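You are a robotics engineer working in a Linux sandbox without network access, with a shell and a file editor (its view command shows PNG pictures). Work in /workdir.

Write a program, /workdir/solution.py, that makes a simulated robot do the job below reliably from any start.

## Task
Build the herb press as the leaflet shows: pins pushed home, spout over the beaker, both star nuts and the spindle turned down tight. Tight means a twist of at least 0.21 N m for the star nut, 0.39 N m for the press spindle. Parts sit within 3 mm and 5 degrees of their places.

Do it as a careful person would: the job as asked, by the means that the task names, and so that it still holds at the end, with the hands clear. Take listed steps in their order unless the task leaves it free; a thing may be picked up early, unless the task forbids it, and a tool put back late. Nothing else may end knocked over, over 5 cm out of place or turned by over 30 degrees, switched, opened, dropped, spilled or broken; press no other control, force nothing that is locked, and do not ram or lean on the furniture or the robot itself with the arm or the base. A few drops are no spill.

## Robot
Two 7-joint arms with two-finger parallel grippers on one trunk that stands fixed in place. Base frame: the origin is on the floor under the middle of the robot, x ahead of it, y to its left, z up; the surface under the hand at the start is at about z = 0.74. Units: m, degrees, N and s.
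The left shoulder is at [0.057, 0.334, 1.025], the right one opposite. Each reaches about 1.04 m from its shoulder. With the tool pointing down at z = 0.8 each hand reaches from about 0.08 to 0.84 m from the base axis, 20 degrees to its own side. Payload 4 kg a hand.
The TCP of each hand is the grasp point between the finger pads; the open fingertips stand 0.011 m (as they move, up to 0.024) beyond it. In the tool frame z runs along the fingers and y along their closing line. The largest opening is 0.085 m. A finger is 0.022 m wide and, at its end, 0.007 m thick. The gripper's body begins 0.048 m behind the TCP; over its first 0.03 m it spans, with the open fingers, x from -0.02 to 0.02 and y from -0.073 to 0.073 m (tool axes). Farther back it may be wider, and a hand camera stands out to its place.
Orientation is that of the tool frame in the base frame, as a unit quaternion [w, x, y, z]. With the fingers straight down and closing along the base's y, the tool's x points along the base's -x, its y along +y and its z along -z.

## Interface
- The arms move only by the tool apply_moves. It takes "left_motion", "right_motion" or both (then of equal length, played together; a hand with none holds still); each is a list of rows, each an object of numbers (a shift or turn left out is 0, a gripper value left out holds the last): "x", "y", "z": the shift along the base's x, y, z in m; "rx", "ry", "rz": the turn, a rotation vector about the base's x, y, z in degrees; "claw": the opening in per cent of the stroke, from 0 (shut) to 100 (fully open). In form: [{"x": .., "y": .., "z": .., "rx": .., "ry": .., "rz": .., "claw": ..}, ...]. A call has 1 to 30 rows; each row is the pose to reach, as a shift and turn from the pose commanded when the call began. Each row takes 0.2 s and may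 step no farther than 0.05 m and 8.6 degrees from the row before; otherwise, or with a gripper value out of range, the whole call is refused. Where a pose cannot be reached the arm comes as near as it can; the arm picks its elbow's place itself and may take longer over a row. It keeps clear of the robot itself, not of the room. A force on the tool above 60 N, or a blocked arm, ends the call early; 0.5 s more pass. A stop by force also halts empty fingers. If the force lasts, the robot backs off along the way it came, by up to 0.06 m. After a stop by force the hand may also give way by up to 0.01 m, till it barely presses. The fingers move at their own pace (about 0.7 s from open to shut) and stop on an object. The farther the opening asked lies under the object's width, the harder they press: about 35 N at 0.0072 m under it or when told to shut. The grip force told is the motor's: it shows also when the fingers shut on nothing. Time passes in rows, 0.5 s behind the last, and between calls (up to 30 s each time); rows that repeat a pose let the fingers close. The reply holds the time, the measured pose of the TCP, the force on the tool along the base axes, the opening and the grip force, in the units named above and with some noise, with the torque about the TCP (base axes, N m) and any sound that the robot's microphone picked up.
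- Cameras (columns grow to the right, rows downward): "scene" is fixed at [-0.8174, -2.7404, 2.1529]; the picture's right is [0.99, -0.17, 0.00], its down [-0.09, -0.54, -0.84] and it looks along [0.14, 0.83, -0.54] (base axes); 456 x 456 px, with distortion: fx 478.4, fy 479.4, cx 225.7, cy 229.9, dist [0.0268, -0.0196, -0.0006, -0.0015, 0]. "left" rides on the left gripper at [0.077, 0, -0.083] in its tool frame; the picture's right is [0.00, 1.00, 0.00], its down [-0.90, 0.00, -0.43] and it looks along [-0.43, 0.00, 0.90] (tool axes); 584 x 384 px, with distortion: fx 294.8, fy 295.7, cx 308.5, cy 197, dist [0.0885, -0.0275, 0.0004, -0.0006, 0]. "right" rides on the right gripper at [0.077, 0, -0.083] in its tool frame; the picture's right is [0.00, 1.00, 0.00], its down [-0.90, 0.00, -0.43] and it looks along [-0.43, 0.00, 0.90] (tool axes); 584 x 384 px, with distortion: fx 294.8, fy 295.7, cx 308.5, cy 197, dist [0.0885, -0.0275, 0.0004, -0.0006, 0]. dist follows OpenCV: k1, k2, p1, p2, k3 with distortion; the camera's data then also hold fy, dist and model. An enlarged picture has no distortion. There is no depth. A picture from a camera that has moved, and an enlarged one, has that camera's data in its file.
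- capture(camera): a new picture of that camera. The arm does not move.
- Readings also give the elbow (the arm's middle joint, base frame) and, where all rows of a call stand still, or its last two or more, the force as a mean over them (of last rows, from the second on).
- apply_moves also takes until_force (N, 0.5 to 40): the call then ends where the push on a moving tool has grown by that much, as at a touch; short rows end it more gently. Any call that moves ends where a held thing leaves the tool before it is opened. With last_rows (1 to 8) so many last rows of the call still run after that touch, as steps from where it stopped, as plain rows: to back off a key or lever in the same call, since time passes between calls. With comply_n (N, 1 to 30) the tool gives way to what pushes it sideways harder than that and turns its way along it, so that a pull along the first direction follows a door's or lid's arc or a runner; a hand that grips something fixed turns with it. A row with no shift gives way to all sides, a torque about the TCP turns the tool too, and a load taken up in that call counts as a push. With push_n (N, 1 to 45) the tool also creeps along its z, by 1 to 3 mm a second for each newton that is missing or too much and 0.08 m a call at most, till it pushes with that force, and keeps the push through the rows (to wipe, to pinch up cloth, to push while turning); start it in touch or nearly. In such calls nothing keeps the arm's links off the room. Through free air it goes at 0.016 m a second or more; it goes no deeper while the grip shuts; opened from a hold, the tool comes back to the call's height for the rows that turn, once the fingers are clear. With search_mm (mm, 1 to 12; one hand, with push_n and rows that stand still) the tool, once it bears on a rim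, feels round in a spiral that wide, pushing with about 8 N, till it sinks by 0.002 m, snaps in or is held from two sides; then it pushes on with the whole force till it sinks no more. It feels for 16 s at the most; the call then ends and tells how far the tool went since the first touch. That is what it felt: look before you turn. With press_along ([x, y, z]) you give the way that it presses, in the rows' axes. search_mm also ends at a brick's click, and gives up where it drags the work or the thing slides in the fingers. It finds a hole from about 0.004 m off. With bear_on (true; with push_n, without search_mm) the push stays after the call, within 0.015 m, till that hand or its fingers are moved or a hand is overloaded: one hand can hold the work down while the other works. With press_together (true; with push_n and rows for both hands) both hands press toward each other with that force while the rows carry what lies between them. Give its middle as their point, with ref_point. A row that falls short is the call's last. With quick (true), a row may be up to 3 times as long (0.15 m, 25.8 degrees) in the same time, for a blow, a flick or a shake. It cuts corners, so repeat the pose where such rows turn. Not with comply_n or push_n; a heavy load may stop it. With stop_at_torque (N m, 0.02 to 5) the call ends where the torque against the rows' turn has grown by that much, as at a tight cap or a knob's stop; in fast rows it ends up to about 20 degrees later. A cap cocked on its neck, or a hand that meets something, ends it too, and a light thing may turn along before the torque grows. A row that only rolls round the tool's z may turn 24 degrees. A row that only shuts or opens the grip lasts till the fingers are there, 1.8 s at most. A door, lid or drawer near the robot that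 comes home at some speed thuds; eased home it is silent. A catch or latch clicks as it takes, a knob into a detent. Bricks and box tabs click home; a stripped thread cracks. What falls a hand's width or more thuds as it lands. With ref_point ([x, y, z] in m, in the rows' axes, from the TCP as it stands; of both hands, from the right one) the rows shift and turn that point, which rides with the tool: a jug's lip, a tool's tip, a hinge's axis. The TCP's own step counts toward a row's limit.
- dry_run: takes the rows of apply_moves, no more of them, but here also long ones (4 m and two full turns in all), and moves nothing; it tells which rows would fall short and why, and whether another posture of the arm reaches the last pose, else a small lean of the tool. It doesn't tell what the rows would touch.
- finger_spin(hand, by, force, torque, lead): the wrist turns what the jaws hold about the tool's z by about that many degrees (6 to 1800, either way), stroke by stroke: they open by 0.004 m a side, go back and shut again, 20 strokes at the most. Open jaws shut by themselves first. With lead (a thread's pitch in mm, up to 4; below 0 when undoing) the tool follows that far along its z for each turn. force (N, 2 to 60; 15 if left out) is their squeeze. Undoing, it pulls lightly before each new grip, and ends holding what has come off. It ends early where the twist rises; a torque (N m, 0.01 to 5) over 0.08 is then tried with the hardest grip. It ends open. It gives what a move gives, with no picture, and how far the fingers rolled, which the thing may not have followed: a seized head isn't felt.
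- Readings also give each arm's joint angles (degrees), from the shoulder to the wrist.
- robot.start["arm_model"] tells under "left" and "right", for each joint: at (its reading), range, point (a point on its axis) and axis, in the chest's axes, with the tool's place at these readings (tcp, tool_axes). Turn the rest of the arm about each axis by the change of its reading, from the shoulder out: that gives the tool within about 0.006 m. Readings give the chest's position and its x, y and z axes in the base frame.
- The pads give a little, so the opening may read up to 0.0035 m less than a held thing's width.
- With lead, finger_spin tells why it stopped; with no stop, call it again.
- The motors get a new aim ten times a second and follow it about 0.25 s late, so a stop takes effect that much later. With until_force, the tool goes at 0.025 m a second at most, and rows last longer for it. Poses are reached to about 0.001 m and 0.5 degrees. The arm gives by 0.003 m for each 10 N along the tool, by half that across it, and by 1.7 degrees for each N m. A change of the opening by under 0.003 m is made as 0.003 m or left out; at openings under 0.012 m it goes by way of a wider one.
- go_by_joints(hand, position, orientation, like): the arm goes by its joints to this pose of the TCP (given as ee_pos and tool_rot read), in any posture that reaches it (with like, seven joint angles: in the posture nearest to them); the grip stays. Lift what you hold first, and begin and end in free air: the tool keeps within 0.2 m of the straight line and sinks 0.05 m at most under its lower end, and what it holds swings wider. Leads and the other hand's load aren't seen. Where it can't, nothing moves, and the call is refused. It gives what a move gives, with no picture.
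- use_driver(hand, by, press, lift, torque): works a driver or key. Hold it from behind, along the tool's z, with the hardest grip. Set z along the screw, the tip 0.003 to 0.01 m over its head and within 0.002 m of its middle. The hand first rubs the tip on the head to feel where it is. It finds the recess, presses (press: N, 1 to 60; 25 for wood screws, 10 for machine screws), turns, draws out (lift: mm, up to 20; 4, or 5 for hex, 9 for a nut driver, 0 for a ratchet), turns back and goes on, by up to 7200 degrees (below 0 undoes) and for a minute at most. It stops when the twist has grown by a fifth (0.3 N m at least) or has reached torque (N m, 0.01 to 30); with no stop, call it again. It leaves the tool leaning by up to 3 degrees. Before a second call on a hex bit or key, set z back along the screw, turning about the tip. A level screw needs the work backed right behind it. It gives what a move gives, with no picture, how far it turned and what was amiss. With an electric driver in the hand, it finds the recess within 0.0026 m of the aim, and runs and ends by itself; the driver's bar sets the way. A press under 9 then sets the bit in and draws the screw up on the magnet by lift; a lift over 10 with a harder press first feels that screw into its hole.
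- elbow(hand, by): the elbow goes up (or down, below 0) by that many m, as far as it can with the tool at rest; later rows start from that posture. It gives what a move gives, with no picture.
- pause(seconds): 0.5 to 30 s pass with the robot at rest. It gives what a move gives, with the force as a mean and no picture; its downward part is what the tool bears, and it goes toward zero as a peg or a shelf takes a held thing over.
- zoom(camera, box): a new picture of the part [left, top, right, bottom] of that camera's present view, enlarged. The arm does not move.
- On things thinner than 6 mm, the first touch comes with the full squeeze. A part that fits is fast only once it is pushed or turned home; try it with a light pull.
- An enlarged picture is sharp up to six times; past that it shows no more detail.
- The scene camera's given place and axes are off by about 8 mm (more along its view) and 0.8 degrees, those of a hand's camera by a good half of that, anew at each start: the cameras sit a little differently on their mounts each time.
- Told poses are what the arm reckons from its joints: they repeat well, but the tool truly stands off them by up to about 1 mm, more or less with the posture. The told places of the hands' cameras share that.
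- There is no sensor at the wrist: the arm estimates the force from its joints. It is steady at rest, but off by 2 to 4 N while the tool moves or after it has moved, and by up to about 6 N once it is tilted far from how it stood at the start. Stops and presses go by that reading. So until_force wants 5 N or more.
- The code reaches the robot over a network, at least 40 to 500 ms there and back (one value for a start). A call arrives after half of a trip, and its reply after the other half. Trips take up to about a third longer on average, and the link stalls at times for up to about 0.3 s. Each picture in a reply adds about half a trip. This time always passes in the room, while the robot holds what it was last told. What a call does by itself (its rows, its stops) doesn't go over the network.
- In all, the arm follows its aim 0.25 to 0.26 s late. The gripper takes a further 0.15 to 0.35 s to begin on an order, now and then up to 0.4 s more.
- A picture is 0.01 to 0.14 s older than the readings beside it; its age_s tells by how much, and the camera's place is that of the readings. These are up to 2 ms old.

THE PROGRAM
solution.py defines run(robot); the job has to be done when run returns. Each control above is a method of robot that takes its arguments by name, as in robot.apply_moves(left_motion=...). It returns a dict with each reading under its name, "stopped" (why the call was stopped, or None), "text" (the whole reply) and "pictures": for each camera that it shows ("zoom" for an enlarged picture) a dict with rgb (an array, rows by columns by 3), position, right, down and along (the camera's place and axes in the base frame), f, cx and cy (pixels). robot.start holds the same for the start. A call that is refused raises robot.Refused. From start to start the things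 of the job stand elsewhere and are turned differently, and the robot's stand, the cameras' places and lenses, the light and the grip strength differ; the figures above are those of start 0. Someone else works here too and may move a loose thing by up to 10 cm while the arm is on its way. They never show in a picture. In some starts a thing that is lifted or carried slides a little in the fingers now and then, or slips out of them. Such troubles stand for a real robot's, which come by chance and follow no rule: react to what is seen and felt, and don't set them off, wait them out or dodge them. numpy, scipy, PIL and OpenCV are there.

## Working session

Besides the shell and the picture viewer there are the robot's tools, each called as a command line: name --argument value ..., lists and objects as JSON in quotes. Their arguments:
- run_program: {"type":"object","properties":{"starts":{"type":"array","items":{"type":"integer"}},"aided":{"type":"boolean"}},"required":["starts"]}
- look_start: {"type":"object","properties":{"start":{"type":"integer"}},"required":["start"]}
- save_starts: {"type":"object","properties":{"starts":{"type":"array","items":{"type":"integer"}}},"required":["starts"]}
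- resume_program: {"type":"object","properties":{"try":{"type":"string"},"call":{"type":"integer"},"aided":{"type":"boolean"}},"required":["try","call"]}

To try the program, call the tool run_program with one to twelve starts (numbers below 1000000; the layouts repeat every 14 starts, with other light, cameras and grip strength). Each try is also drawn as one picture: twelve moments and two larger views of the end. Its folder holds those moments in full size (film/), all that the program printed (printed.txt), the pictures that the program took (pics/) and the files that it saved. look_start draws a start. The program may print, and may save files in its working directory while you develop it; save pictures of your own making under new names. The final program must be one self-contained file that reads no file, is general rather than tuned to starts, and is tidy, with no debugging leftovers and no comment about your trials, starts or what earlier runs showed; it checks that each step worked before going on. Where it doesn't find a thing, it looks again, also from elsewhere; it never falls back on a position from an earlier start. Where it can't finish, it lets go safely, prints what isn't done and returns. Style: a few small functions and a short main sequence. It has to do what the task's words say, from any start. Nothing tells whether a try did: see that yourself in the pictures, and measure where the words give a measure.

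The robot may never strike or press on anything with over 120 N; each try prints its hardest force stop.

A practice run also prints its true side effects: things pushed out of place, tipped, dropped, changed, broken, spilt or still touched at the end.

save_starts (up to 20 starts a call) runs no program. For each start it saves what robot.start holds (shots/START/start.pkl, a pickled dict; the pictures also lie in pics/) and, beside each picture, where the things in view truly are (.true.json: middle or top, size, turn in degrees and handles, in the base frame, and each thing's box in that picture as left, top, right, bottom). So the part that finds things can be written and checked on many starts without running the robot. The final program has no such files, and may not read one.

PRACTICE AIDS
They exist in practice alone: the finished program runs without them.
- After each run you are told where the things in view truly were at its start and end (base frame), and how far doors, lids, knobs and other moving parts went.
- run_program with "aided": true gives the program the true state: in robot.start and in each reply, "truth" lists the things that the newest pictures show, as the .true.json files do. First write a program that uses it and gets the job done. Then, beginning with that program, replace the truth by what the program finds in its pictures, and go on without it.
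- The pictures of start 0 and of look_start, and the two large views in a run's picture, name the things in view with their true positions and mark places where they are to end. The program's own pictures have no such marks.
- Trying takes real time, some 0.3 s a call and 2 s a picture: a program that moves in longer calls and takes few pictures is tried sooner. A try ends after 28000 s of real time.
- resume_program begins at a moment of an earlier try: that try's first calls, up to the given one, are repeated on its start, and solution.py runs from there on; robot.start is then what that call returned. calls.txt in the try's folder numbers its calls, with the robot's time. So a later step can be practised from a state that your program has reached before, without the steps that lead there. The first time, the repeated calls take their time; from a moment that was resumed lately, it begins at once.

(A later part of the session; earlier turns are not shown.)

```bash
cd /workdir && cat src/a_geom.py src/b_solid.py src/c_parts.py
```

```text
from bisect import insort
from collections import Counter, namedtuple
from contextlib import suppress
from functools import lru_cache
from itertools import islice, product

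import cv2
import numpy as np
from numpy.linalg import inv as inverse
from scipy import ndimage
from scipy.spatial.transform import Rotation

TABLE = 0.74
UP = np.array([0.0, 0.0, 1.0])


def frame(pos=(0, 0, 0), turn=(0, 0, 0)):
    """A pose as a 4 x 4 matrix, from a place and a rotation vector in degrees."""
    pose = np.eye(4)
    pose[:3, :3] = cv2.Rodrigues(np.radians(np.asarray(turn, float)))[0]
    pose[:3, 3] = pos
    return pose


def yawed(yaw, pos=(0, 0, 0)):
    return frame(pos, (0, 0, yaw))


def along_z(mm):
    return frame((0, 0, mm / 1000))


def apply(pose, points):
    return np.asarray(points) @ pose[:3, :3].T + pose[:3, 3]


def turn_of(pose):
    return Rotation.from_matrix(pose[:3, :3]).as_rotvec(degrees=True)


def bearing_of(vectors):
    return np.degrees(np.arctan2(vectors[..., 1], vectors[..., 0]))


def yaw_of(pose):
    return bearing_of(pose[:3, 0])


def tilt_of(pose):
    return np.degrees(np.arccos(np.clip(pose[..., 2, 2], -1, 1)))


def wrap(angle, period=360):
    return (angle + period / 2) % period - period / 2


def dot(vectors, others):
    return (vectors * others).sum(axis=-1)


def unit(vectors):
    return vectors / np.maximum(np.linalg.norm(vectors, axis=-1, keepdims=True), 1e-12)


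DOWN = frame(turn=(0, 180, 0))


def tool_pose(state):
    """The pose for a state: x, y, z, the lean as a turn about x and y, and the yaw."""
    return frame(state[:3], (state[3], state[4], 0)) @ yawed(state[5]) @ DOWN


def tool_state(pose, near_yaw=0.0):
    axis = np.cross(-UP, pose[:3, 2])
    lean = unit(axis) * np.degrees(np.arctan2(np.linalg.norm(axis), -pose[2, 2]))
    yaw = yaw_of(frame(turn=-lean) @ pose @ DOWN)
    return np.r_[pose[:3, 3], lean[:2], near_yaw + wrap(yaw - near_yaw)]


class Solid:
    """A box, or a cylinder along its own z. Sizes are in mm. A flat one is only a mark to be seen."""

    def __init__(self, size, at, turn=(0, 0, 0), bore=0, lobes=0, rims=(-1, 1), clear=False):
        self.round = len(size) == 2
        self.half = np.array([size[0], size[-2], size[-1]]) / 2000
        self.pose = frame(np.array(at) / 1000, turn)
        self.back = inverse(self.pose)
        self.bore, self.lobes, self.rims, self.clear = bore / 2000, lobes / 1000, rims, clear
        self.mark, self.extent = size[-1] == 0, np.abs(self.pose[:3, :3]) @ self.half

    def distance(self, points):
        p = apply(self.back, points)
        gaps = np.abs(p) - self.half
        if self.round:
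            radius = np.hypot(p[:, 0], p[:, 1])
            wall = np.maximum(radius - self.half[0], self.bore - radius if self.bore else -1)
            gaps = np.c_[wall, gaps[:, 2]]
        return np.linalg.norm(np.maximum(gaps, 0), axis=1) + np.minimum(gaps.max(axis=1), 0)

    def hides(self, eye, points):
        """Which of the points it screens from the eye; a camera's own housing does not count."""
        start = apply(self.back, eye)
        way = apply(self.back, points) - start
        way[np.abs(way) < 1e-9] = 1e-9
        half = self.half - [self.lobes * 2, self.lobes * 2, 0] - 0.0003
        ends = np.array([(-half - start) / way, (half - start) / way])
        enter = np.maximum(ends.min(axis=0).max(axis=1), 0.03 / np.linalg.norm(way, axis=1))
        leave = np.minimum(ends.max(axis=0).min(axis=1), 1)
        if not self.round:
            return enter < leave
        flat = (way[:, :2] ** 2).sum(axis=1)
        middle = -way[:, :2] @ start[:2] / flat
        miss = start[:2] @ start[:2] - middle ** 2 * flat
        outer, inner = (np.sqrt(np.maximum(r ** 2 - miss, 0) / flat) for r in (half[0], self.bore + 0.0003))
        enter, leave = np.maximum(enter, middle - outer), np.minimum(leave, middle + outer)
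        through_bore = (self.bore > 0) & (enter >= middle - inner) & (leave <= middle + inner)
        return (enter < leave) & ~through_bore

    def edges(self, eye, step):
        """Points on its edges and its outline as seen from the eye, with their directions; fewer along a slender box."""
        curves = []
        radius, _, height = self.half
        if self.round:
            angle = np.linspace(0, 2 * np.pi, max(16, int(2 * np.pi * radius / step)) + 1)
            outer = radius - self.lobes * (1 - np.cos(6 * angle))
            rims = [(outer, height), (self.bore, height)] if 1 in self.rims else []
            rims += [(outer, -height)] if -1 in self.rims and height else []
            curves += [np.c_[r * np.cos(angle), r * np.sin(angle), 0 * angle + z] for r, z in rims if np.any(r)]
            x, y, _ = apply(self.back, eye)
            if np.hypot(x, y) > 1.5 * radius and height and not self.lobes:
                for a in np.arctan2(y, x) + np.array([-1, 1]) * np.arccos(radius / np.hypot(x, y)):
                    ends = [[radius * np.cos(a), radius * np.sin(a), z] for z in (-height, height)]
                    curves.append(np.linspace(*ends, int(2 * height / step) + 3))
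        elif self.rims:
            corners = {(x, y, z) for x in (-1, 1) for y in (-1, 1) for z in ((0,) if self.mark else (-1, 1))}
            for corner in sorted(corners):
                for axis in np.flatnonzero(np.array(corner) < 0):
                    start = corner * self.half
                    end = np.where(np.arange(3) == axis, -start, start)
                    length = 2 * min(self.half[axis], 2 * np.median(self.half))
                    curves.append(np.linspace(start, end, int(length / step) + 3))
        points = np.vstack([(c[1:] + c[:-1]) / 2 for c in curves] + [np.zeros((0, 3))])
        ways = np.vstack([unit(np.diff(c, axis=0)) for c in curves] + [np.zeros((0, 3))])
        return apply(self.pose, points), ways @ self.pose[:3, :3].T

    @lru_cache(None)
    def skin(self, step):
        """Points all over its surface."""
        axes = [np.linspace(-h, h, int(np.ceil(2 * h / step)) + 1) for h in self.half]
        grid = np.stack(np.meshgrid(*axes), axis=-1).reshape(-1, 3)
        grid = grid[np.isclose(np.abs(grid), self.half).any(axis=1)]
        if self.round:
            radius = np.maximum(np.hypot(grid[:, 0], grid[:, 1]), 1e-9)
            wanted = np.maximum(np.abs(grid[:, :2]).max(axis=1), self.bore)
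            grid[:, :2] *= (wanted / radius)[:, None]
        return apply(self.pose, grid)


class Thing:
    """A rigid thing made of solids, at a pose."""

    def __init__(self, kind, pose, solids=None):
        self.kind, self.pose, self.solids = kind, pose, solids or SHAPES[kind]
        self.body = [s for s in self.solids if not s.mark]
        corners = np.array([s.pose[:3, 3] + sign * s.extent for s in self.body for sign in SIDES])
        self.middle, self.radius = (corners.min(axis=0) + corners.max(axis=0)) / 2, np.linalg.norm(np.ptp(corners, axis=0)) / 2

    @property
    def place(self):
        return self.pose[:3, 3]

    @property
    def centre(self):
        return apply(self.pose, self.middle)

    def distance(self, points, limit=0.02):
        """The least distance from the points to it, up to a limit."""
        points = points[np.square(points - self.centre) @ np.ones(3) < (self.radius + limit) ** 2]
        points, gaps = (points - self.place) @ self.pose[:3, :3], [limit]
        for solid in self.body if len(points) else ():
            x, y, z = (np.abs(points - solid.pose[:3, 3]) < solid.extent + limit).T
            if len(near := points[x & y & z]):
                gaps.append(solid.distance(near).min())
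        return min(gaps)

    def skin(self, step=0.004):
        return apply(self.pose, np.vstack([solid.skin(step) for solid in self.body]))

    def gap(self, others):
        """How far it is from the nearest of the others; below zero, how deep it is in one."""
        points = np.vstack([self.skin(), apply(self.pose, self.body[0].pose[:3, 3])])
        return min([0.02] + [other.distance(points) for other in others])

    def hides(self, eye, points):
        back = inverse(self.pose)
        eye, points = apply(back, eye), apply(back, points)
        return np.any([s.hides(eye, points) & (not s.clear) for s in self.body], axis=0)

    def edges(self, eye, step, others=()):
        """Its edge points that the eye can see and their directions, in its own frame."""
        points, ways = [], []
        for solid in self.solids:
            p, w = solid.edges(apply(inverse(self.pose), eye), step)
            keep = np.ones(len(p), bool)
            for other in self.body:
                if other is not solid and not solid.mark:
                    keep &= other.distance(p) > 0.0002
            points.append(p[keep])
            ways.append(w[keep])
        points, ways = np.vstack(points), np.vstack(ways)
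        for thing in (self, *others):
            seen = ~thing.hides(eye, apply(self.pose, points))
            points, ways = points[seen], ways[seen]
        return points, ways


ALONG_X, ALONG_Y, OVER = (0, 90, 0), (90, 0, 0), (0, 180, 0)
SIDES = (1, -1)
SHAPES = {
    "base": [Solid((185, 210, 10), (-32.6, 0, 5)), Solid((59.8, 58), (0, 0, 39)),
             Solid((51.3, 0), (-90, 0, 14.3), bore=46.2)]
    + [solid for s in SIDES for solid in (Solid((33.3, 35.7, 40.3), (0, 80 * s, 30.15)),
                                          Solid((12.9, 20.9, 0), (0, 80 * s, 50.3)),
                                          Solid((8.8, 0), (-16.7, 80 * s, 35), ALONG_X))],
    "leaflet": [Solid((3, 420, 297), (-24, 0, 132.5), (0, 27, 0)), Solid((193, 420, 0), (0, 0, 2)),
                Solid((140, 410, 60), (15, 0, 30), rims=()), Solid((199, 420, 14), (0, 0, 7), rims=(), clear=True)],
    "rest": [Solid((80, 230, 40), (0, 0, 20)), Solid((17.7, 0), (0, -75, 40))],
    "cradle": [Solid((71, 100, 8), (0, 0, 4)), Solid((20, 100, 10.5), (25.5, 0, 13.25))],
    "pan": [Solid((119.2, 22.6), (0, 0, 22.7), bore=113.6), Solid((111, 11.8), (0, 0, 5.9), rims=()),
            Solid((108.5, 0), (0, 0, 13.4)), Solid((7.7, 32), (-74, 0, 14.3), ALONG_X, rims=())]
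    + [Solid((5.2, 10, 4.8), apply(yawed(a), (41.4, 0, 14.5)), (0, 0, a)) for a in range(30, 360, 60)],
    "basket": [Solid((75.6, 70), (0, 0, 35), bore=73), Solid((73, 54), (0, 0, 27), rims=())],
    "crossbar": [Solid((34, 200, 16), (0, 0, 8)), Solid((27.5, 0), (0, 0, 16), bore=17.3)]
    + [Solid((9.3, 0), (0, 80 * s, 16)) for s in SIDES],
    "upright": [Solid((12, 20, 154), (0, 0, 77)), Solid((8, 26), (0, 0, 167))]
    + [Solid((8.6, 0), (6 * s, 0, 25), ALONG_X) for s in SIDES],
    "spindle": [Solid((15.8, 63.7), (0, 0, 35.35)), Solid((9, 4), (0, 0, 1.5)), Solid((25.8, 22), (0, 0, 78.2)),
                Solid((9, 87), (0, 0, 79.3), ALONG_Y, rims=())]
    + [Solid((15.6, 13), (0, 50 * s, 79.3), ALONG_Y, rims=()) for s in SIDES],
    "plate": [Solid((68.6, 5.5), (0, 0, 2.75)), Solid((24, 26), (0, 0, 18.5))],
    "pin": [Solid((17.9, 27), (0, 0, 13.7)), Solid((7.7, 39), (0, 0, -19.5))],
    "beaker": [Solid((42.9, 49), (0, 0, 26), bore=40, rims=(-1,), clear=True),
               Solid((46.3, 2), (0, 0, 51.4), bore=40, rims=(1,), clear=True)],
    "nut": [Solid((33, 12), (0, 0, 14), lobes=1.5), Solid((22, 8), (0, 0, 4))] + [Solid((8, 0), (0, 0, z)) for z in (0, 20)],
}


def posed(mm, turn=(0, 0, 0)):
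    return frame(np.array(mm) / 1000, turn)


def lying(middle, height, turn):
    """The pose of a thing on its side, with the point of its axis that lies so far along at this height."""
    return posed((0, 0, height), turn) @ along_z(-middle)


# The ways in which things rest, if not only on their foot, and the places that the holders have for them.
STANDING = np.eye(4)
LIES = {"spindle": [lying(79.3, 14.4, (0, -85, 0)), STANDING],
        "upright": [lying(90, 6, ALONG_X), yawed(90) @ lying(90, 10, ALONG_Y), STANDING],
        "crossbar": [yawed(90)],
        "pin": [lying(0, 9, (0, 86, 0))],
        "beaker": [STANDING, lying(25, 21.5, ALONG_X)],
        "basket": [STANDING, lying(35, 37.8, ALONG_X)],
        "nut": [STANDING, lying(14, 15.5, ALONG_Y), lying(20, 0, OVER), lying(0, 10, (0, 65, 0))]}
SLOTS = {"upright": ("rest", [posed((0, y, 8)) for y in (30, 85, -30, -85)]),
         "pin": ("cradle", [posed((-2, 28 * s, 17.3), (0, -90, 0)) for s in SIDES])}

# Things that look the same however they are turned, and the turns worth trying for those that nearly do.
TURNED = ("beaker", "basket", "plate", "pin")
SPINS = {"pan": range(0, 360, 10), "nut": (0, 20, -20), "spindle": (6, -6)}
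SYMMETRY = {"pan": 360, "upright": 180, "crossbar": 180, "spindle": 180}

# A grip: its point and width, and how far the fingertips go beyond the point (mm); the directions of the closing
# line round the part's axis and the tool's leans from that axis (degrees); the opening to ask for (mm); a cost; and
# the turn of the closing line toward the axis, for a part that has to be taken by its ends.
Grip = namedtuple("Grip", "point width depth bearings leans squeeze cost skew", defaults=[(0, 12, 25, 35, 45), 0, 0, 0])
ANY, ROUND, STEEP = range(0, 360, 15), range(0, 180, 15), (45, 55, 65, 90, 110, 135)
GRIPS = {
    "upright": [Grip((0, 0, 130), 12, 16, [90]), Grip((0, 0, 130), 20, 16, [0]),
                Grip((0, 0, 169), 8, 10, ROUND, cost=3)]
    + [grip for z, cost in ((100, 6), (130, 8), (75, 9)) for grip in (Grip((6, 0, z), 20, 7.5, [0, 180], STEEP, 0, cost),
                                                                      Grip((10, 0, z), 12, 12, [90, 270], STEEP, 0, cost))],
    "pin": [Grip((0, 0, 19), 18, 4, ROUND, (90, 80, 75, 70, 65)), Grip((0, 0, -6), 66, 3, ANY, [0], 0, 8, 90)],
    "beaker": [Grip((0, 0, 33), 42.8, 13, ROUND, squeeze=38.5), Grip((0, 0, 28), 42.8, 9, ROUND, STEEP, 38.5, 6),
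               Grip((0, 0, 26), 52, 9, ANY, [0], 48, 8, 90)],
    "pan": [Grip((0, 58, 27), 4, 9, ANY)],
    "basket": [Grip((0, 0, 56), 75.6, 11, ROUND, squeeze=72), Grip((0, 0, 42), 75.6, 7, ROUND, STEEP, 72, 6)],
    "plate": [Grip((0, 0, 20), 24, 11, ROUND)],
    "crossbar": [Grip((off, 0, 9), 34, 6.5, [90, 270], cost=off / 10) for off in (0, 30, 60)],
    "nut": [Grip((0, 0, 14), 28.8, 10, [30, 90, 150]), Grip((0, 0, 14), 31, 7, ROUND, (45, 55), cost=6),
            Grip((0, 0, 5), 28.8, 7, [30, 90, 150], [135], cost=6)],
    "spindle": [Grip((0, 0, 39), 16, 4.5, [*ROUND, 5, 10, 170, 175], (35, 45, 55, 85, 100, 115)),
                Grip((0, 0, 79), 25.8, 10, [90])],
}

# A step of the leaflet: the part, its seat on the base, the turns about the seat's axis that it may have, the height
# over the seat from which it goes in (mm), the earlier steps whose parts carry it, and the length of its thread (mm).
Step = namedtuple("Step", "kind seat spins entry hosts thread", defaults=[(), 0])
STEPS = [Step("upright", posed((0, 80, 10)), (0, 180), 46), Step("upright", posed((0, -80, 10)), (0, 180), 46),
         Step("pin", posed((-16.65, 80, 35), (0, -90, 0)), ANY, 45),
         Step("pin", posed((-16.65, -80, 35), (0, -90, 0)), ANY, 45),
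         Step("beaker", posed((-90, 0, 10)), ANY, 11), Step("pan", along_z(60), (0,), 16),
         Step("basket", along_z(72), ANY, 14, [5]), Step("plate", along_z(126), ANY, 22, [6]),
         Step("crossbar", along_z(164), (0, 180), 32, [0, 1]),
         Step("nut", posed((0, 80, 187)), ANY, 9, [0], 7), Step("nut", posed((0, -80, 187)), ANY, 9, [1], 7),
         Step("spindle", along_z(170.3), ANY, 16, [8], 12)]
NEEDED = Counter(["base", "leaflet", "rest", "cradle"] + [step.kind for step in STEPS])

# How a threaded part is turned: the thread's pitch, the height at which the fingers meet the part and how far they go
# beyond, their opening on the way back and on the stroke, and their lift between strokes (mm); the tool's yaw on the
# part, the period of that, the stroke and its idle first part (degrees); the twist to stop at and to end with (N m).
Drive = namedtuple("Drive", "pitch height depth opening squeeze lift phase period stroke slack stop twist")
DRIVES = {"nut": Drive(1.25, 14, 6, 42, 0, 0, 30, 60, 120, 0, 0.4, 0.62),
          "spindle": Drive(2, 79, 13, 50, 50, 38, 60, 180, 207, 27, 0.5, 0.8)}


def lies_of(kind):
    return LIES.get(kind, [STANDING])


def fingertip(opening):
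    """How far the fingertips stand beyond the TCP at this opening, both in mm."""
    return np.sqrt(57.1 ** 2 - (opening / 2 - 5.7) ** 2) - 33.1


@lru_cache(None)
def gripper(opening):
    """The solids of a hand in the tool frame, the eight of the fingers first."""
    half, tip = opening / 2, fingertip(opening)
    paired = [(-11, 11, half, half + 7, tip - 37.5, tip), (-11, 11, half + 7, half + 13, tip - 37.5, tip - 6),
              (-19.5, 19.5, half - 2, half + 19, tip - 60, tip - 38), (-14, 14, half + 19, half + 33, tip - 60, tip - 45),
              (-19.5, 19.5, half - 2, 52 + half / 2, -50, tip - 58), (-20, 20, 0, 62 + half / 4, -90, -47)]
    spans = [(x0, x1, s * y0, s * y1, z0, z1) for x0, x1, y0, y1, z0, z1 in paired for s in SIDES]
    spans += [(64, 97, -15, 15, -116, -84), (37, 70, -15, 15, -125, -95), (-54, -30, -18, 18, -120, -83),
              (34, 79, -47, 47, -166, -134)]
    boxes = [Solid(np.abs(np.diff(span)[::2]), np.reshape(span, (3, 2)).mean(axis=1)) for span in spans]
    return boxes + [Solid((78, 270), (0, 0, -225))]
```

```bash
cd /workdir && cat src/d_vision.py src/e_arm.py
```

```text
class Picture:
    """An undistorted picture with its camera's pose and the hands that screen its view."""

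    def __init__(self, data, arm, screens):
        self.rgb, self.f, self.centre = data["rgb"], data["f"], np.array([data["cx"], data["cy"]])
        self.arm, self.tool, self.pose, self.screens = arm, arm.pose, arm.pose @ arm.mount, screens
        lab = cv2.cvtColor(self.rgb.astype(np.float32) / 255, cv2.COLOR_RGB2Lab) * np.float32([1, 1.5, 1.5])
        self.lab = cv2.GaussianBlur(lab, (0, 0), 0.8)

    @property
    def eye(self):
        return self.pose[:3, 3]

    def project(self, points):
        p = apply(inverse(self.pose), points)
        return self.centre + self.f * p[..., :2] / np.maximum(p[..., 2:], 1e-3)

    def scale(self, point):
        """Pixels per metre at that point."""
        return self.f / max(apply(inverse(self.pose), point)[2], 0.02)

    def shows(self, pixels, margin=3):
        return np.all((pixels >= margin) & (pixels < np.array(self.rgb.shape[1::-1]) - margin), axis=-1)

    def open_view(self, known):
        """A mask at a quarter of its size: 0 on the hands, on the leaflet and along the edges of the known things."""
        rows, columns = np.mgrid[:self.rgb.shape[0]:4, :self.rgb.shape[1]:4]
        rays = np.c_[(np.c_[columns.ravel(), rows.ravel()] - self.centre) / self.f, np.ones(rows.size)]
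        screens = self.screens + [thing for thing in known if thing.kind == "leaflet"]
        hidden = np.any([thing.hides(self.eye, apply(self.pose, rays)) for thing in screens], axis=0).reshape(rows.shape)
        for thing in known:
            column, row = np.int32(Outline(thing, self, [t for t in known if t is not thing]).pixels().T / 4)
            hidden[row, column] = True
        return cv2.erode(np.float32(~hidden), np.ones((3, 3)))

    def changes(self, earlier):
        """A mask that is 1 where it differs from an earlier picture that was taken near by."""
        corners = [(self.eye[0] + x, self.eye[1] + y, TABLE) for x in (-0.1, 0.1) for y in (-0.1, 0.1)]
        warp = cv2.getPerspectiveTransform(*np.float32([earlier.project(corners), self.project(corners)]))
        old = cv2.warpPerspective(earlier.lab, warp, self.rgb.shape[1::-1], borderMode=cv2.BORDER_REPLICATE)
        new, near = self.lab - np.median(self.lab - old, axis=(0, 1)), np.ones((5, 5))
        change = np.linalg.norm(new - np.clip(new, cv2.erode(old, near), cv2.dilate(old, near)), axis=2)
        return cv2.dilate(np.float32(change > 7), np.ones((7, 7)))


def sample(image, pixels, border=cv2.BORDER_REPLICATE):
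    return cv2.remap(image, pixels.astype(np.float32), None, cv2.INTER_LINEAR, borderMode=border)


class Outline:
    """The edge points of a thing that a picture should show, and the edges found near them."""

    def __init__(self, thing, picture, others=()):
        self.thing, self.picture, self.scale = thing, picture, picture.scale(thing.place)
        step = max(4 / self.scale, 0.001)
        points, ways = thing.edges(picture.eye, step, [*others, *picture.screens])
        pixels = picture.project(apply(thing.pose, points))
        along = picture.project(apply(thing.pose, points + ways * step)) - pixels
        keep = picture.shows(pixels) & (np.linalg.norm(along, axis=1) > 1.2)
        self.points, self.along = points[keep], unit(along[keep])
        self.normals = self.along[:, ::-1] * [1, -1]

    def pixels(self):
        return self.picture.project(apply(self.thing.pose, self.points))

    def match(self, reach):
        """Take for each point the nearest strong edge within about that distance."""
        self.range = max(reach * self.scale, 1.5)
        offsets = np.arange(-np.ceil(2 * self.range) - 1, np.ceil(2 * self.range) + 1.1, 0.5)
        across = self.pixels()[:, None] + offsets[:, None] * self.normals[:, None]
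        colours = np.mean([sample(self.picture.lab, across + k * self.along[:, None]) for k in (-1.5, 0, 1.5)], axis=0)
        slope = np.linalg.norm(colours[:, 2:] - colours[:, :-2], axis=2)
        before, here, after, offsets = slope[:, :-2], slope[:, 1:-1], slope[:, 2:], offsets[2:-2]
        worth = np.sqrt(here) * (here >= before) * (here > after) * np.exp(-0.5 * (offsets / self.range) ** 2)
        best = np.arange(len(worth)), worth.argmax(axis=1)
        shift = offsets[best[1]] + (before - after)[best] / np.minimum(4 * (before + after - 2 * here)[best], -1e-6)
        self.weight = np.clip((here[best] - 0.6) / 2, 0, 1) * (worth[best] > 0)
        self.found = self.pixels() + (shift * (self.weight > 0))[:, None] * self.normals

    def misses(self):
        return ((self.found - self.pixels()) * self.normals).sum(axis=1)

    def hits(self):
        return self.weight * np.exp(-(self.misses() / (1.4 * self.range)) ** 2)

    def equations(self, plays):
        """The normal equations for the misses over the six motions of each play."""
        places = apply(self.thing.pose, self.points)
        local = apply(inverse(self.picture.pose), places)
        pull = np.c_[self.normals, -(self.normals * local[:, :2]).sum(axis=1) / local[:, 2]]
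        pull = (pull * self.picture.f / local[:, 2:]) @ self.picture.pose[:3, :3].T
        change = np.hstack([p.lever(self.thing, places, pull) - p.lever(self.picture, places, pull) for p in plays])
        weighted = change.T * self.weight / (1 + (self.misses() / self.range) ** 2) ** 2 / self.range ** 2
        return weighted @ change, weighted @ self.misses()


class Play:
    """How far some things or pictures may shift (mm) and turn (degrees) as one, in these axes or each in its own."""

    def __init__(self, members, spread, axes=None):
        self.spread = np.array(spread) / [1000, 1000, 1000, 1, 1, 1]
        self.axes = {member: member.pose if axes is None else axes for member in members}

    def lever(self, member, places, pull):
        if member not in self.axes:
            return np.zeros((len(places), 6))
        axes = self.axes[member]
        return np.c_[pull @ axes[:3, :3], np.radians(np.cross(places - axes[:3, 3], pull) @ axes[:3, :3])] * self.spread

    def move(self, amounts):
        for member, axes in self.axes.items():
            member.pose = axes @ frame(*np.split(amounts * self.spread, 2)) @ inverse(axes) @ member.pose


def descend(things, pictures, plays, others, reaches):
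    """Use the plays to bring the things onto edges within their reaches. Returns their outlines."""
    starts = {member: member.pose for play in plays for member in play.axes}
    moved = np.zeros(6 * len(plays))
    for shares in ((1, 0.7, 0.5), (0.3, 0.15, 0)):
        outlines = [Outline(t, p, [o for o in (*things, *others) if o is not t]) for t in things for p in pictures]
        outlines = [outline for outline in outlines if len(outline.points)]
        for share in np.repeat(shares, 2):
            normal, aim = np.eye(len(moved)), -moved
            for outline in outlines:
                outline.match(share * reaches[things.index(outline.thing)])
                matrix, vector = outline.equations(plays)
                normal, aim = normal + matrix, aim + vector
            moved = moved + np.linalg.solve(normal, aim)
            restore(starts)
            for play, amounts in zip(plays, moved.reshape(-1, 6)):
                play.move(amounts)
    return outlines


def restore(poses):
    for member, pose in poses.items():
        member.pose = pose


def fit(things, pictures, plays, others, *tries, least=20):
    """Keep the best of several descents. Returns for each thing the share of its outline, of so many points at least,
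    that is seen."""
    starts, results = {member: member.pose for play in plays for member in play.axes}, []
    for reaches in tries:
        restore(starts)
        outlines = descend(things, pictures, plays, others, reaches)
        hits = [np.hstack([[]] + [o.hits() for o in outlines if o.thing is thing]) for thing in things]
        shares = [each.sum() / max(len(each), least) for each in hits]
        results.append((np.sqrt([len(each) for each in hits]) @ shares, shares, {m: m.pose for m in starts}))
    _, shares, poses = max(results, key=lambda result: result[0])
    restore(poses)
    return shares


UPPER_ARM, FOREARM, HAND = 0.421, 0.3144, 0.3095


class Failed(Exception):
    """Something did not work; the message says what."""


def between(start, goal, step, turn=8):
    """States on the straight way to the goal, no more than a step and a turn apart."""
    way = goal - start
    count = max(1, np.linalg.norm(way[:3]) / step, (np.linalg.norm(way[3:5]) + abs(way[5])) / turn)
    return list(np.linspace(start, goal, int(np.ceil(count)) + 1)[1:])


class Arm:
    """An arm with its hand and camera. Its state is the pose commanded, its pose the one measured."""

    def __init__(self, robot, name, side):
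        self.robot, self.name, self.side = robot, name, side
        self.shoulder, self.middle = np.array([0.06, 0.33 * side, 1.025]), 0.0
        self.camera = camera = robot.start["pictures"][name]
        self.load = self.grasp = self.empty = self.origin = None
        self.tried = []
        self.note(robot.start)
        self.state = tool_state(self.pose, side * (180 - self.joints[4] - self.joints[6]))
        lens = np.c_[camera["right"], camera["down"], camera["along"]]
        self.mount = inverse(self.pose) @ frame(camera["position"], turn_of(lens))

    def note(self, reply):
        w, x, y, z = reply[self.name + "_tool_rot"]
        self.pose = frame(reply[self.name + "_ee_pos"], Rotation.from_quat([x, y, z, w]).as_rotvec(degrees=True))
        self.opening, self.joints = reply[self.name + "_gripper_width"] * 1000, reply[self.name + "_joint angles"]
        self.force, self.moment = np.array(reply[self.name + "_force"]), np.array(reply[self.name + "_moment"])
        self.hand = Thing("hand", self.pose, gripper(round(self.opening)))
        if self.load:
            self.load.pose = self.pose @ inverse(self.grasp)

    def posture(self, poses):
        """For tool poses: the seven joint angles with the elbow up and a little out, and the place of the elbow."""
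        reach = poses[..., :3, 3] - HAND * poses[..., :3, 2] - self.shoulder
        length, outward = np.linalg.norm(reach, axis=-1, keepdims=True), unit(np.cross(UP, reach))
        along = np.clip((length ** 2 + UPPER_ARM ** 2 - FOREARM ** 2) / (2 * length), -UPPER_ARM, UPPER_ARM)
        swing = np.radians(np.interp(length, (0.3, 0.5), (45, 25)))
        aside = np.cos(swing) * np.cross(unit(reach), outward) + np.sin(swing) * self.side * outward
        elbow = along * unit(reach) + np.sqrt(UPPER_ARM ** 2 - along ** 2) * aside
        links = unit(np.array([0 * reach + UP, elbow, reach - elbow, poses[..., :3, 2]]))
        hinges = np.array([0 * reach + [0, 1, 0], *unit(np.cross(links[:-1], links[1:])), -poses[..., :3, 1]])
        joints = np.zeros((7, *reach.shape[:-1]))
        joints[::2] = self.side * np.arctan2(dot(np.cross(hinges[:-1], hinges[1:]), links), dot(hinges[:-1], hinges[1:]))
        joints[1::2] = np.arccos(np.clip(dot(links[:-1], links[1:]), -1, 1))
        joints[0] *= -1
        return np.degrees(joints), self.shoulder + elbow

    def strain(self, poses, slack=0):
        """How hard tool poses are for the arm; infinite where they are out of reach."""
        (_, _, _, fold, twist, bend, roll), elbow = self.posture(poses)
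        across = self.side * (self.middle - poses[..., 1, 3] + 0.15 * poses[..., 1, 2])
        excess = np.array([(fold - 110) / 34, (70 - fold) / 47, (np.abs(twist) - 60) / 55, (40 - bend) / 22, (bend - 90) / 18,
                           (np.abs(roll) - 110) / 55, (across - 0.05) / 0.1, (np.abs(elbow[..., 1]) - 0.54) / 0.06])
        squares = np.maximum(excess, 0) ** 2
        return np.where(excess.max(axis=0) < 1 + slack, (2 * squares + 6 * squares ** 4).sum(axis=0), np.inf)

    def state_for(self, pose):
        """The state of a pose, with the yaw that the wrist rolls to."""
        joints = self.posture(pose)[0]
        return tool_state(pose, bearing_of(pose[:3, 3] - self.shoulder) + self.side * (170 - joints[4] - joints[6]))

    def rows(self, states, **more):
        start = tool_pose(self.state)
        changes = [np.r_[s[:3] - self.state[:3], turn_of(tool_pose(s) @ inverse(start))] for s in states]
        return {self.name + "_motion": [dict(zip(("x", "y", "z", "rx", "ry", "rz"), c.tolist()), **more) for c in changes]}

    def go(self, *goals, step=0.04, turn=8, opening=None, **options):
        """Move straight through these states. Returns why the move was stopped, if it was."""
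        states = [s for a, b in zip((self.state, *goals), goals) for s in between(a, b, step, turn)]
        claw = {} if opening is None else {"claw": float(np.clip(opening / 0.852, 0, 100))}
        for first in range(0, len(states), 20):
            batch = states[first:first + 20]
            reply = self.robot.apply_moves(**self.rows(batch, **claw), **options)
            self.note(reply)
            self.state = tool_state(self.pose, (self.state[5] + batch[-1][5]) / 2)
            if self.load and self.opening < self.empty:
                kind, self.load = self.load.kind, None
                raise Failed(f"the {kind} has slipped out of the fingers")
            if "out of reach" in reply["text"]:
                raise Failed(f"the {self.name} arm does not reach")
            if reply["stopped"]:
                return reply["stopped"]
            if "push_n" not in options:
                self.state = batch[-1] + (self.state - batch[-1]) / 4
        return None

    def travel(self, *goals, **options):
        """Move through free air."""
        stopped = self.go(*goals, **options)
        if stopped and "left the tool" in stopped and not self.load:
            stopped = self.go(goals[-1], **options)
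        if stopped:
            raise Failed(f"the {self.name} arm was stopped: {stopped}")

    def feel(self, pose, step=0.002, force=7):
        """Move slowly to a pose near by. Returns whether something was touched on the way."""
        return bool(self.go(tool_state(pose, self.state[5]), step=step, turn=4, until_force=force))

    def press(self, way, force, **options):
        self.go(*[self.state] * 8, push_n=force, press_along=way.tolist(), **options)

    def grip(self, opening):
        self.go(*[self.state] * 4, opening=opening)

    def hold(self, part, squeeze):
        self.load, self.origin, self.grasp = part, part.pose, inverse(part.pose) @ self.pose
        self.empty = min(squeeze + 3, (squeeze + self.opening) / 2)

    def settle_elbow(self, most=360):
        """Bring the arm back to its posture with the tool where it is, unless a joint would have to go too far."""
        joints = self.posture(self.pose)[0]
        x, y, z, w = Rotation.from_matrix(tool_pose(self.state)[:3, :3]).as_quat().tolist()
        if 16 < np.abs(joints - self.joints).max() < most:
            with suppress(self.robot.Refused):
                self.note(self.robot.go_by_joints(hand=self.name, position=self.state[:3].tolist(),
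                                                  orientation=[w, x, y, z], like=joints.tolist()))
                self.state = self.state_for(self.pose)

    def cruise(self, goal, opening=None):
        """Move through open air in stages, between which the elbow is kept in its place."""
        for state in between(self.state, goal, 0.3, 55):
            self.travel(state, step=0.03, opening=opening)
            self.settle_elbow(60)

    def look(self, point=None, span=None, screens=()):
        """A picture that spans so many metres round the point, or the whole view."""
        self.note(self.robot.pause(seconds=0.5))
        size = np.array(self.camera["rgb"].shape[1::-1])
        low, high = np.zeros(2), size
        if point is not None:
            x, y, depth = apply(inverse(self.pose @ self.mount), point)
            scale = self.camera["f"] / max(depth, 0.02)
            half = size / 2 * np.clip(span * scale / size[1], 1 / 6, 1)
            middle = np.clip([self.camera["cx"] + x * scale, self.camera["cy"] + y * scale], half, size - half)
            low, high = middle - half, middle + half
        reply = self.robot.zoom(camera=self.name, box=[round(v) for v in (*low, *high)])
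        return Picture(reply["pictures"]["zoom"], self, [self.hand, *screens])

    def facing(self, point, distance, roll, lean, bearing=None, aside=15):
        """The state from which the camera sees the point that many degrees off the tool's axis."""
        own = bearing_of(point - self.shoulder)
        bearing = np.radians(own if bearing is None else bearing)
        state = np.r_[0, 0, 0, lean * np.sin(bearing), -lean * np.cos(bearing), own + self.side * roll]
        sight = self.mount[:3, 3] + distance * frame(turn=(0, -aside, 0))[:3, 2]
        return np.r_[point - apply(tool_pose(state), sight), state[3:]]
```

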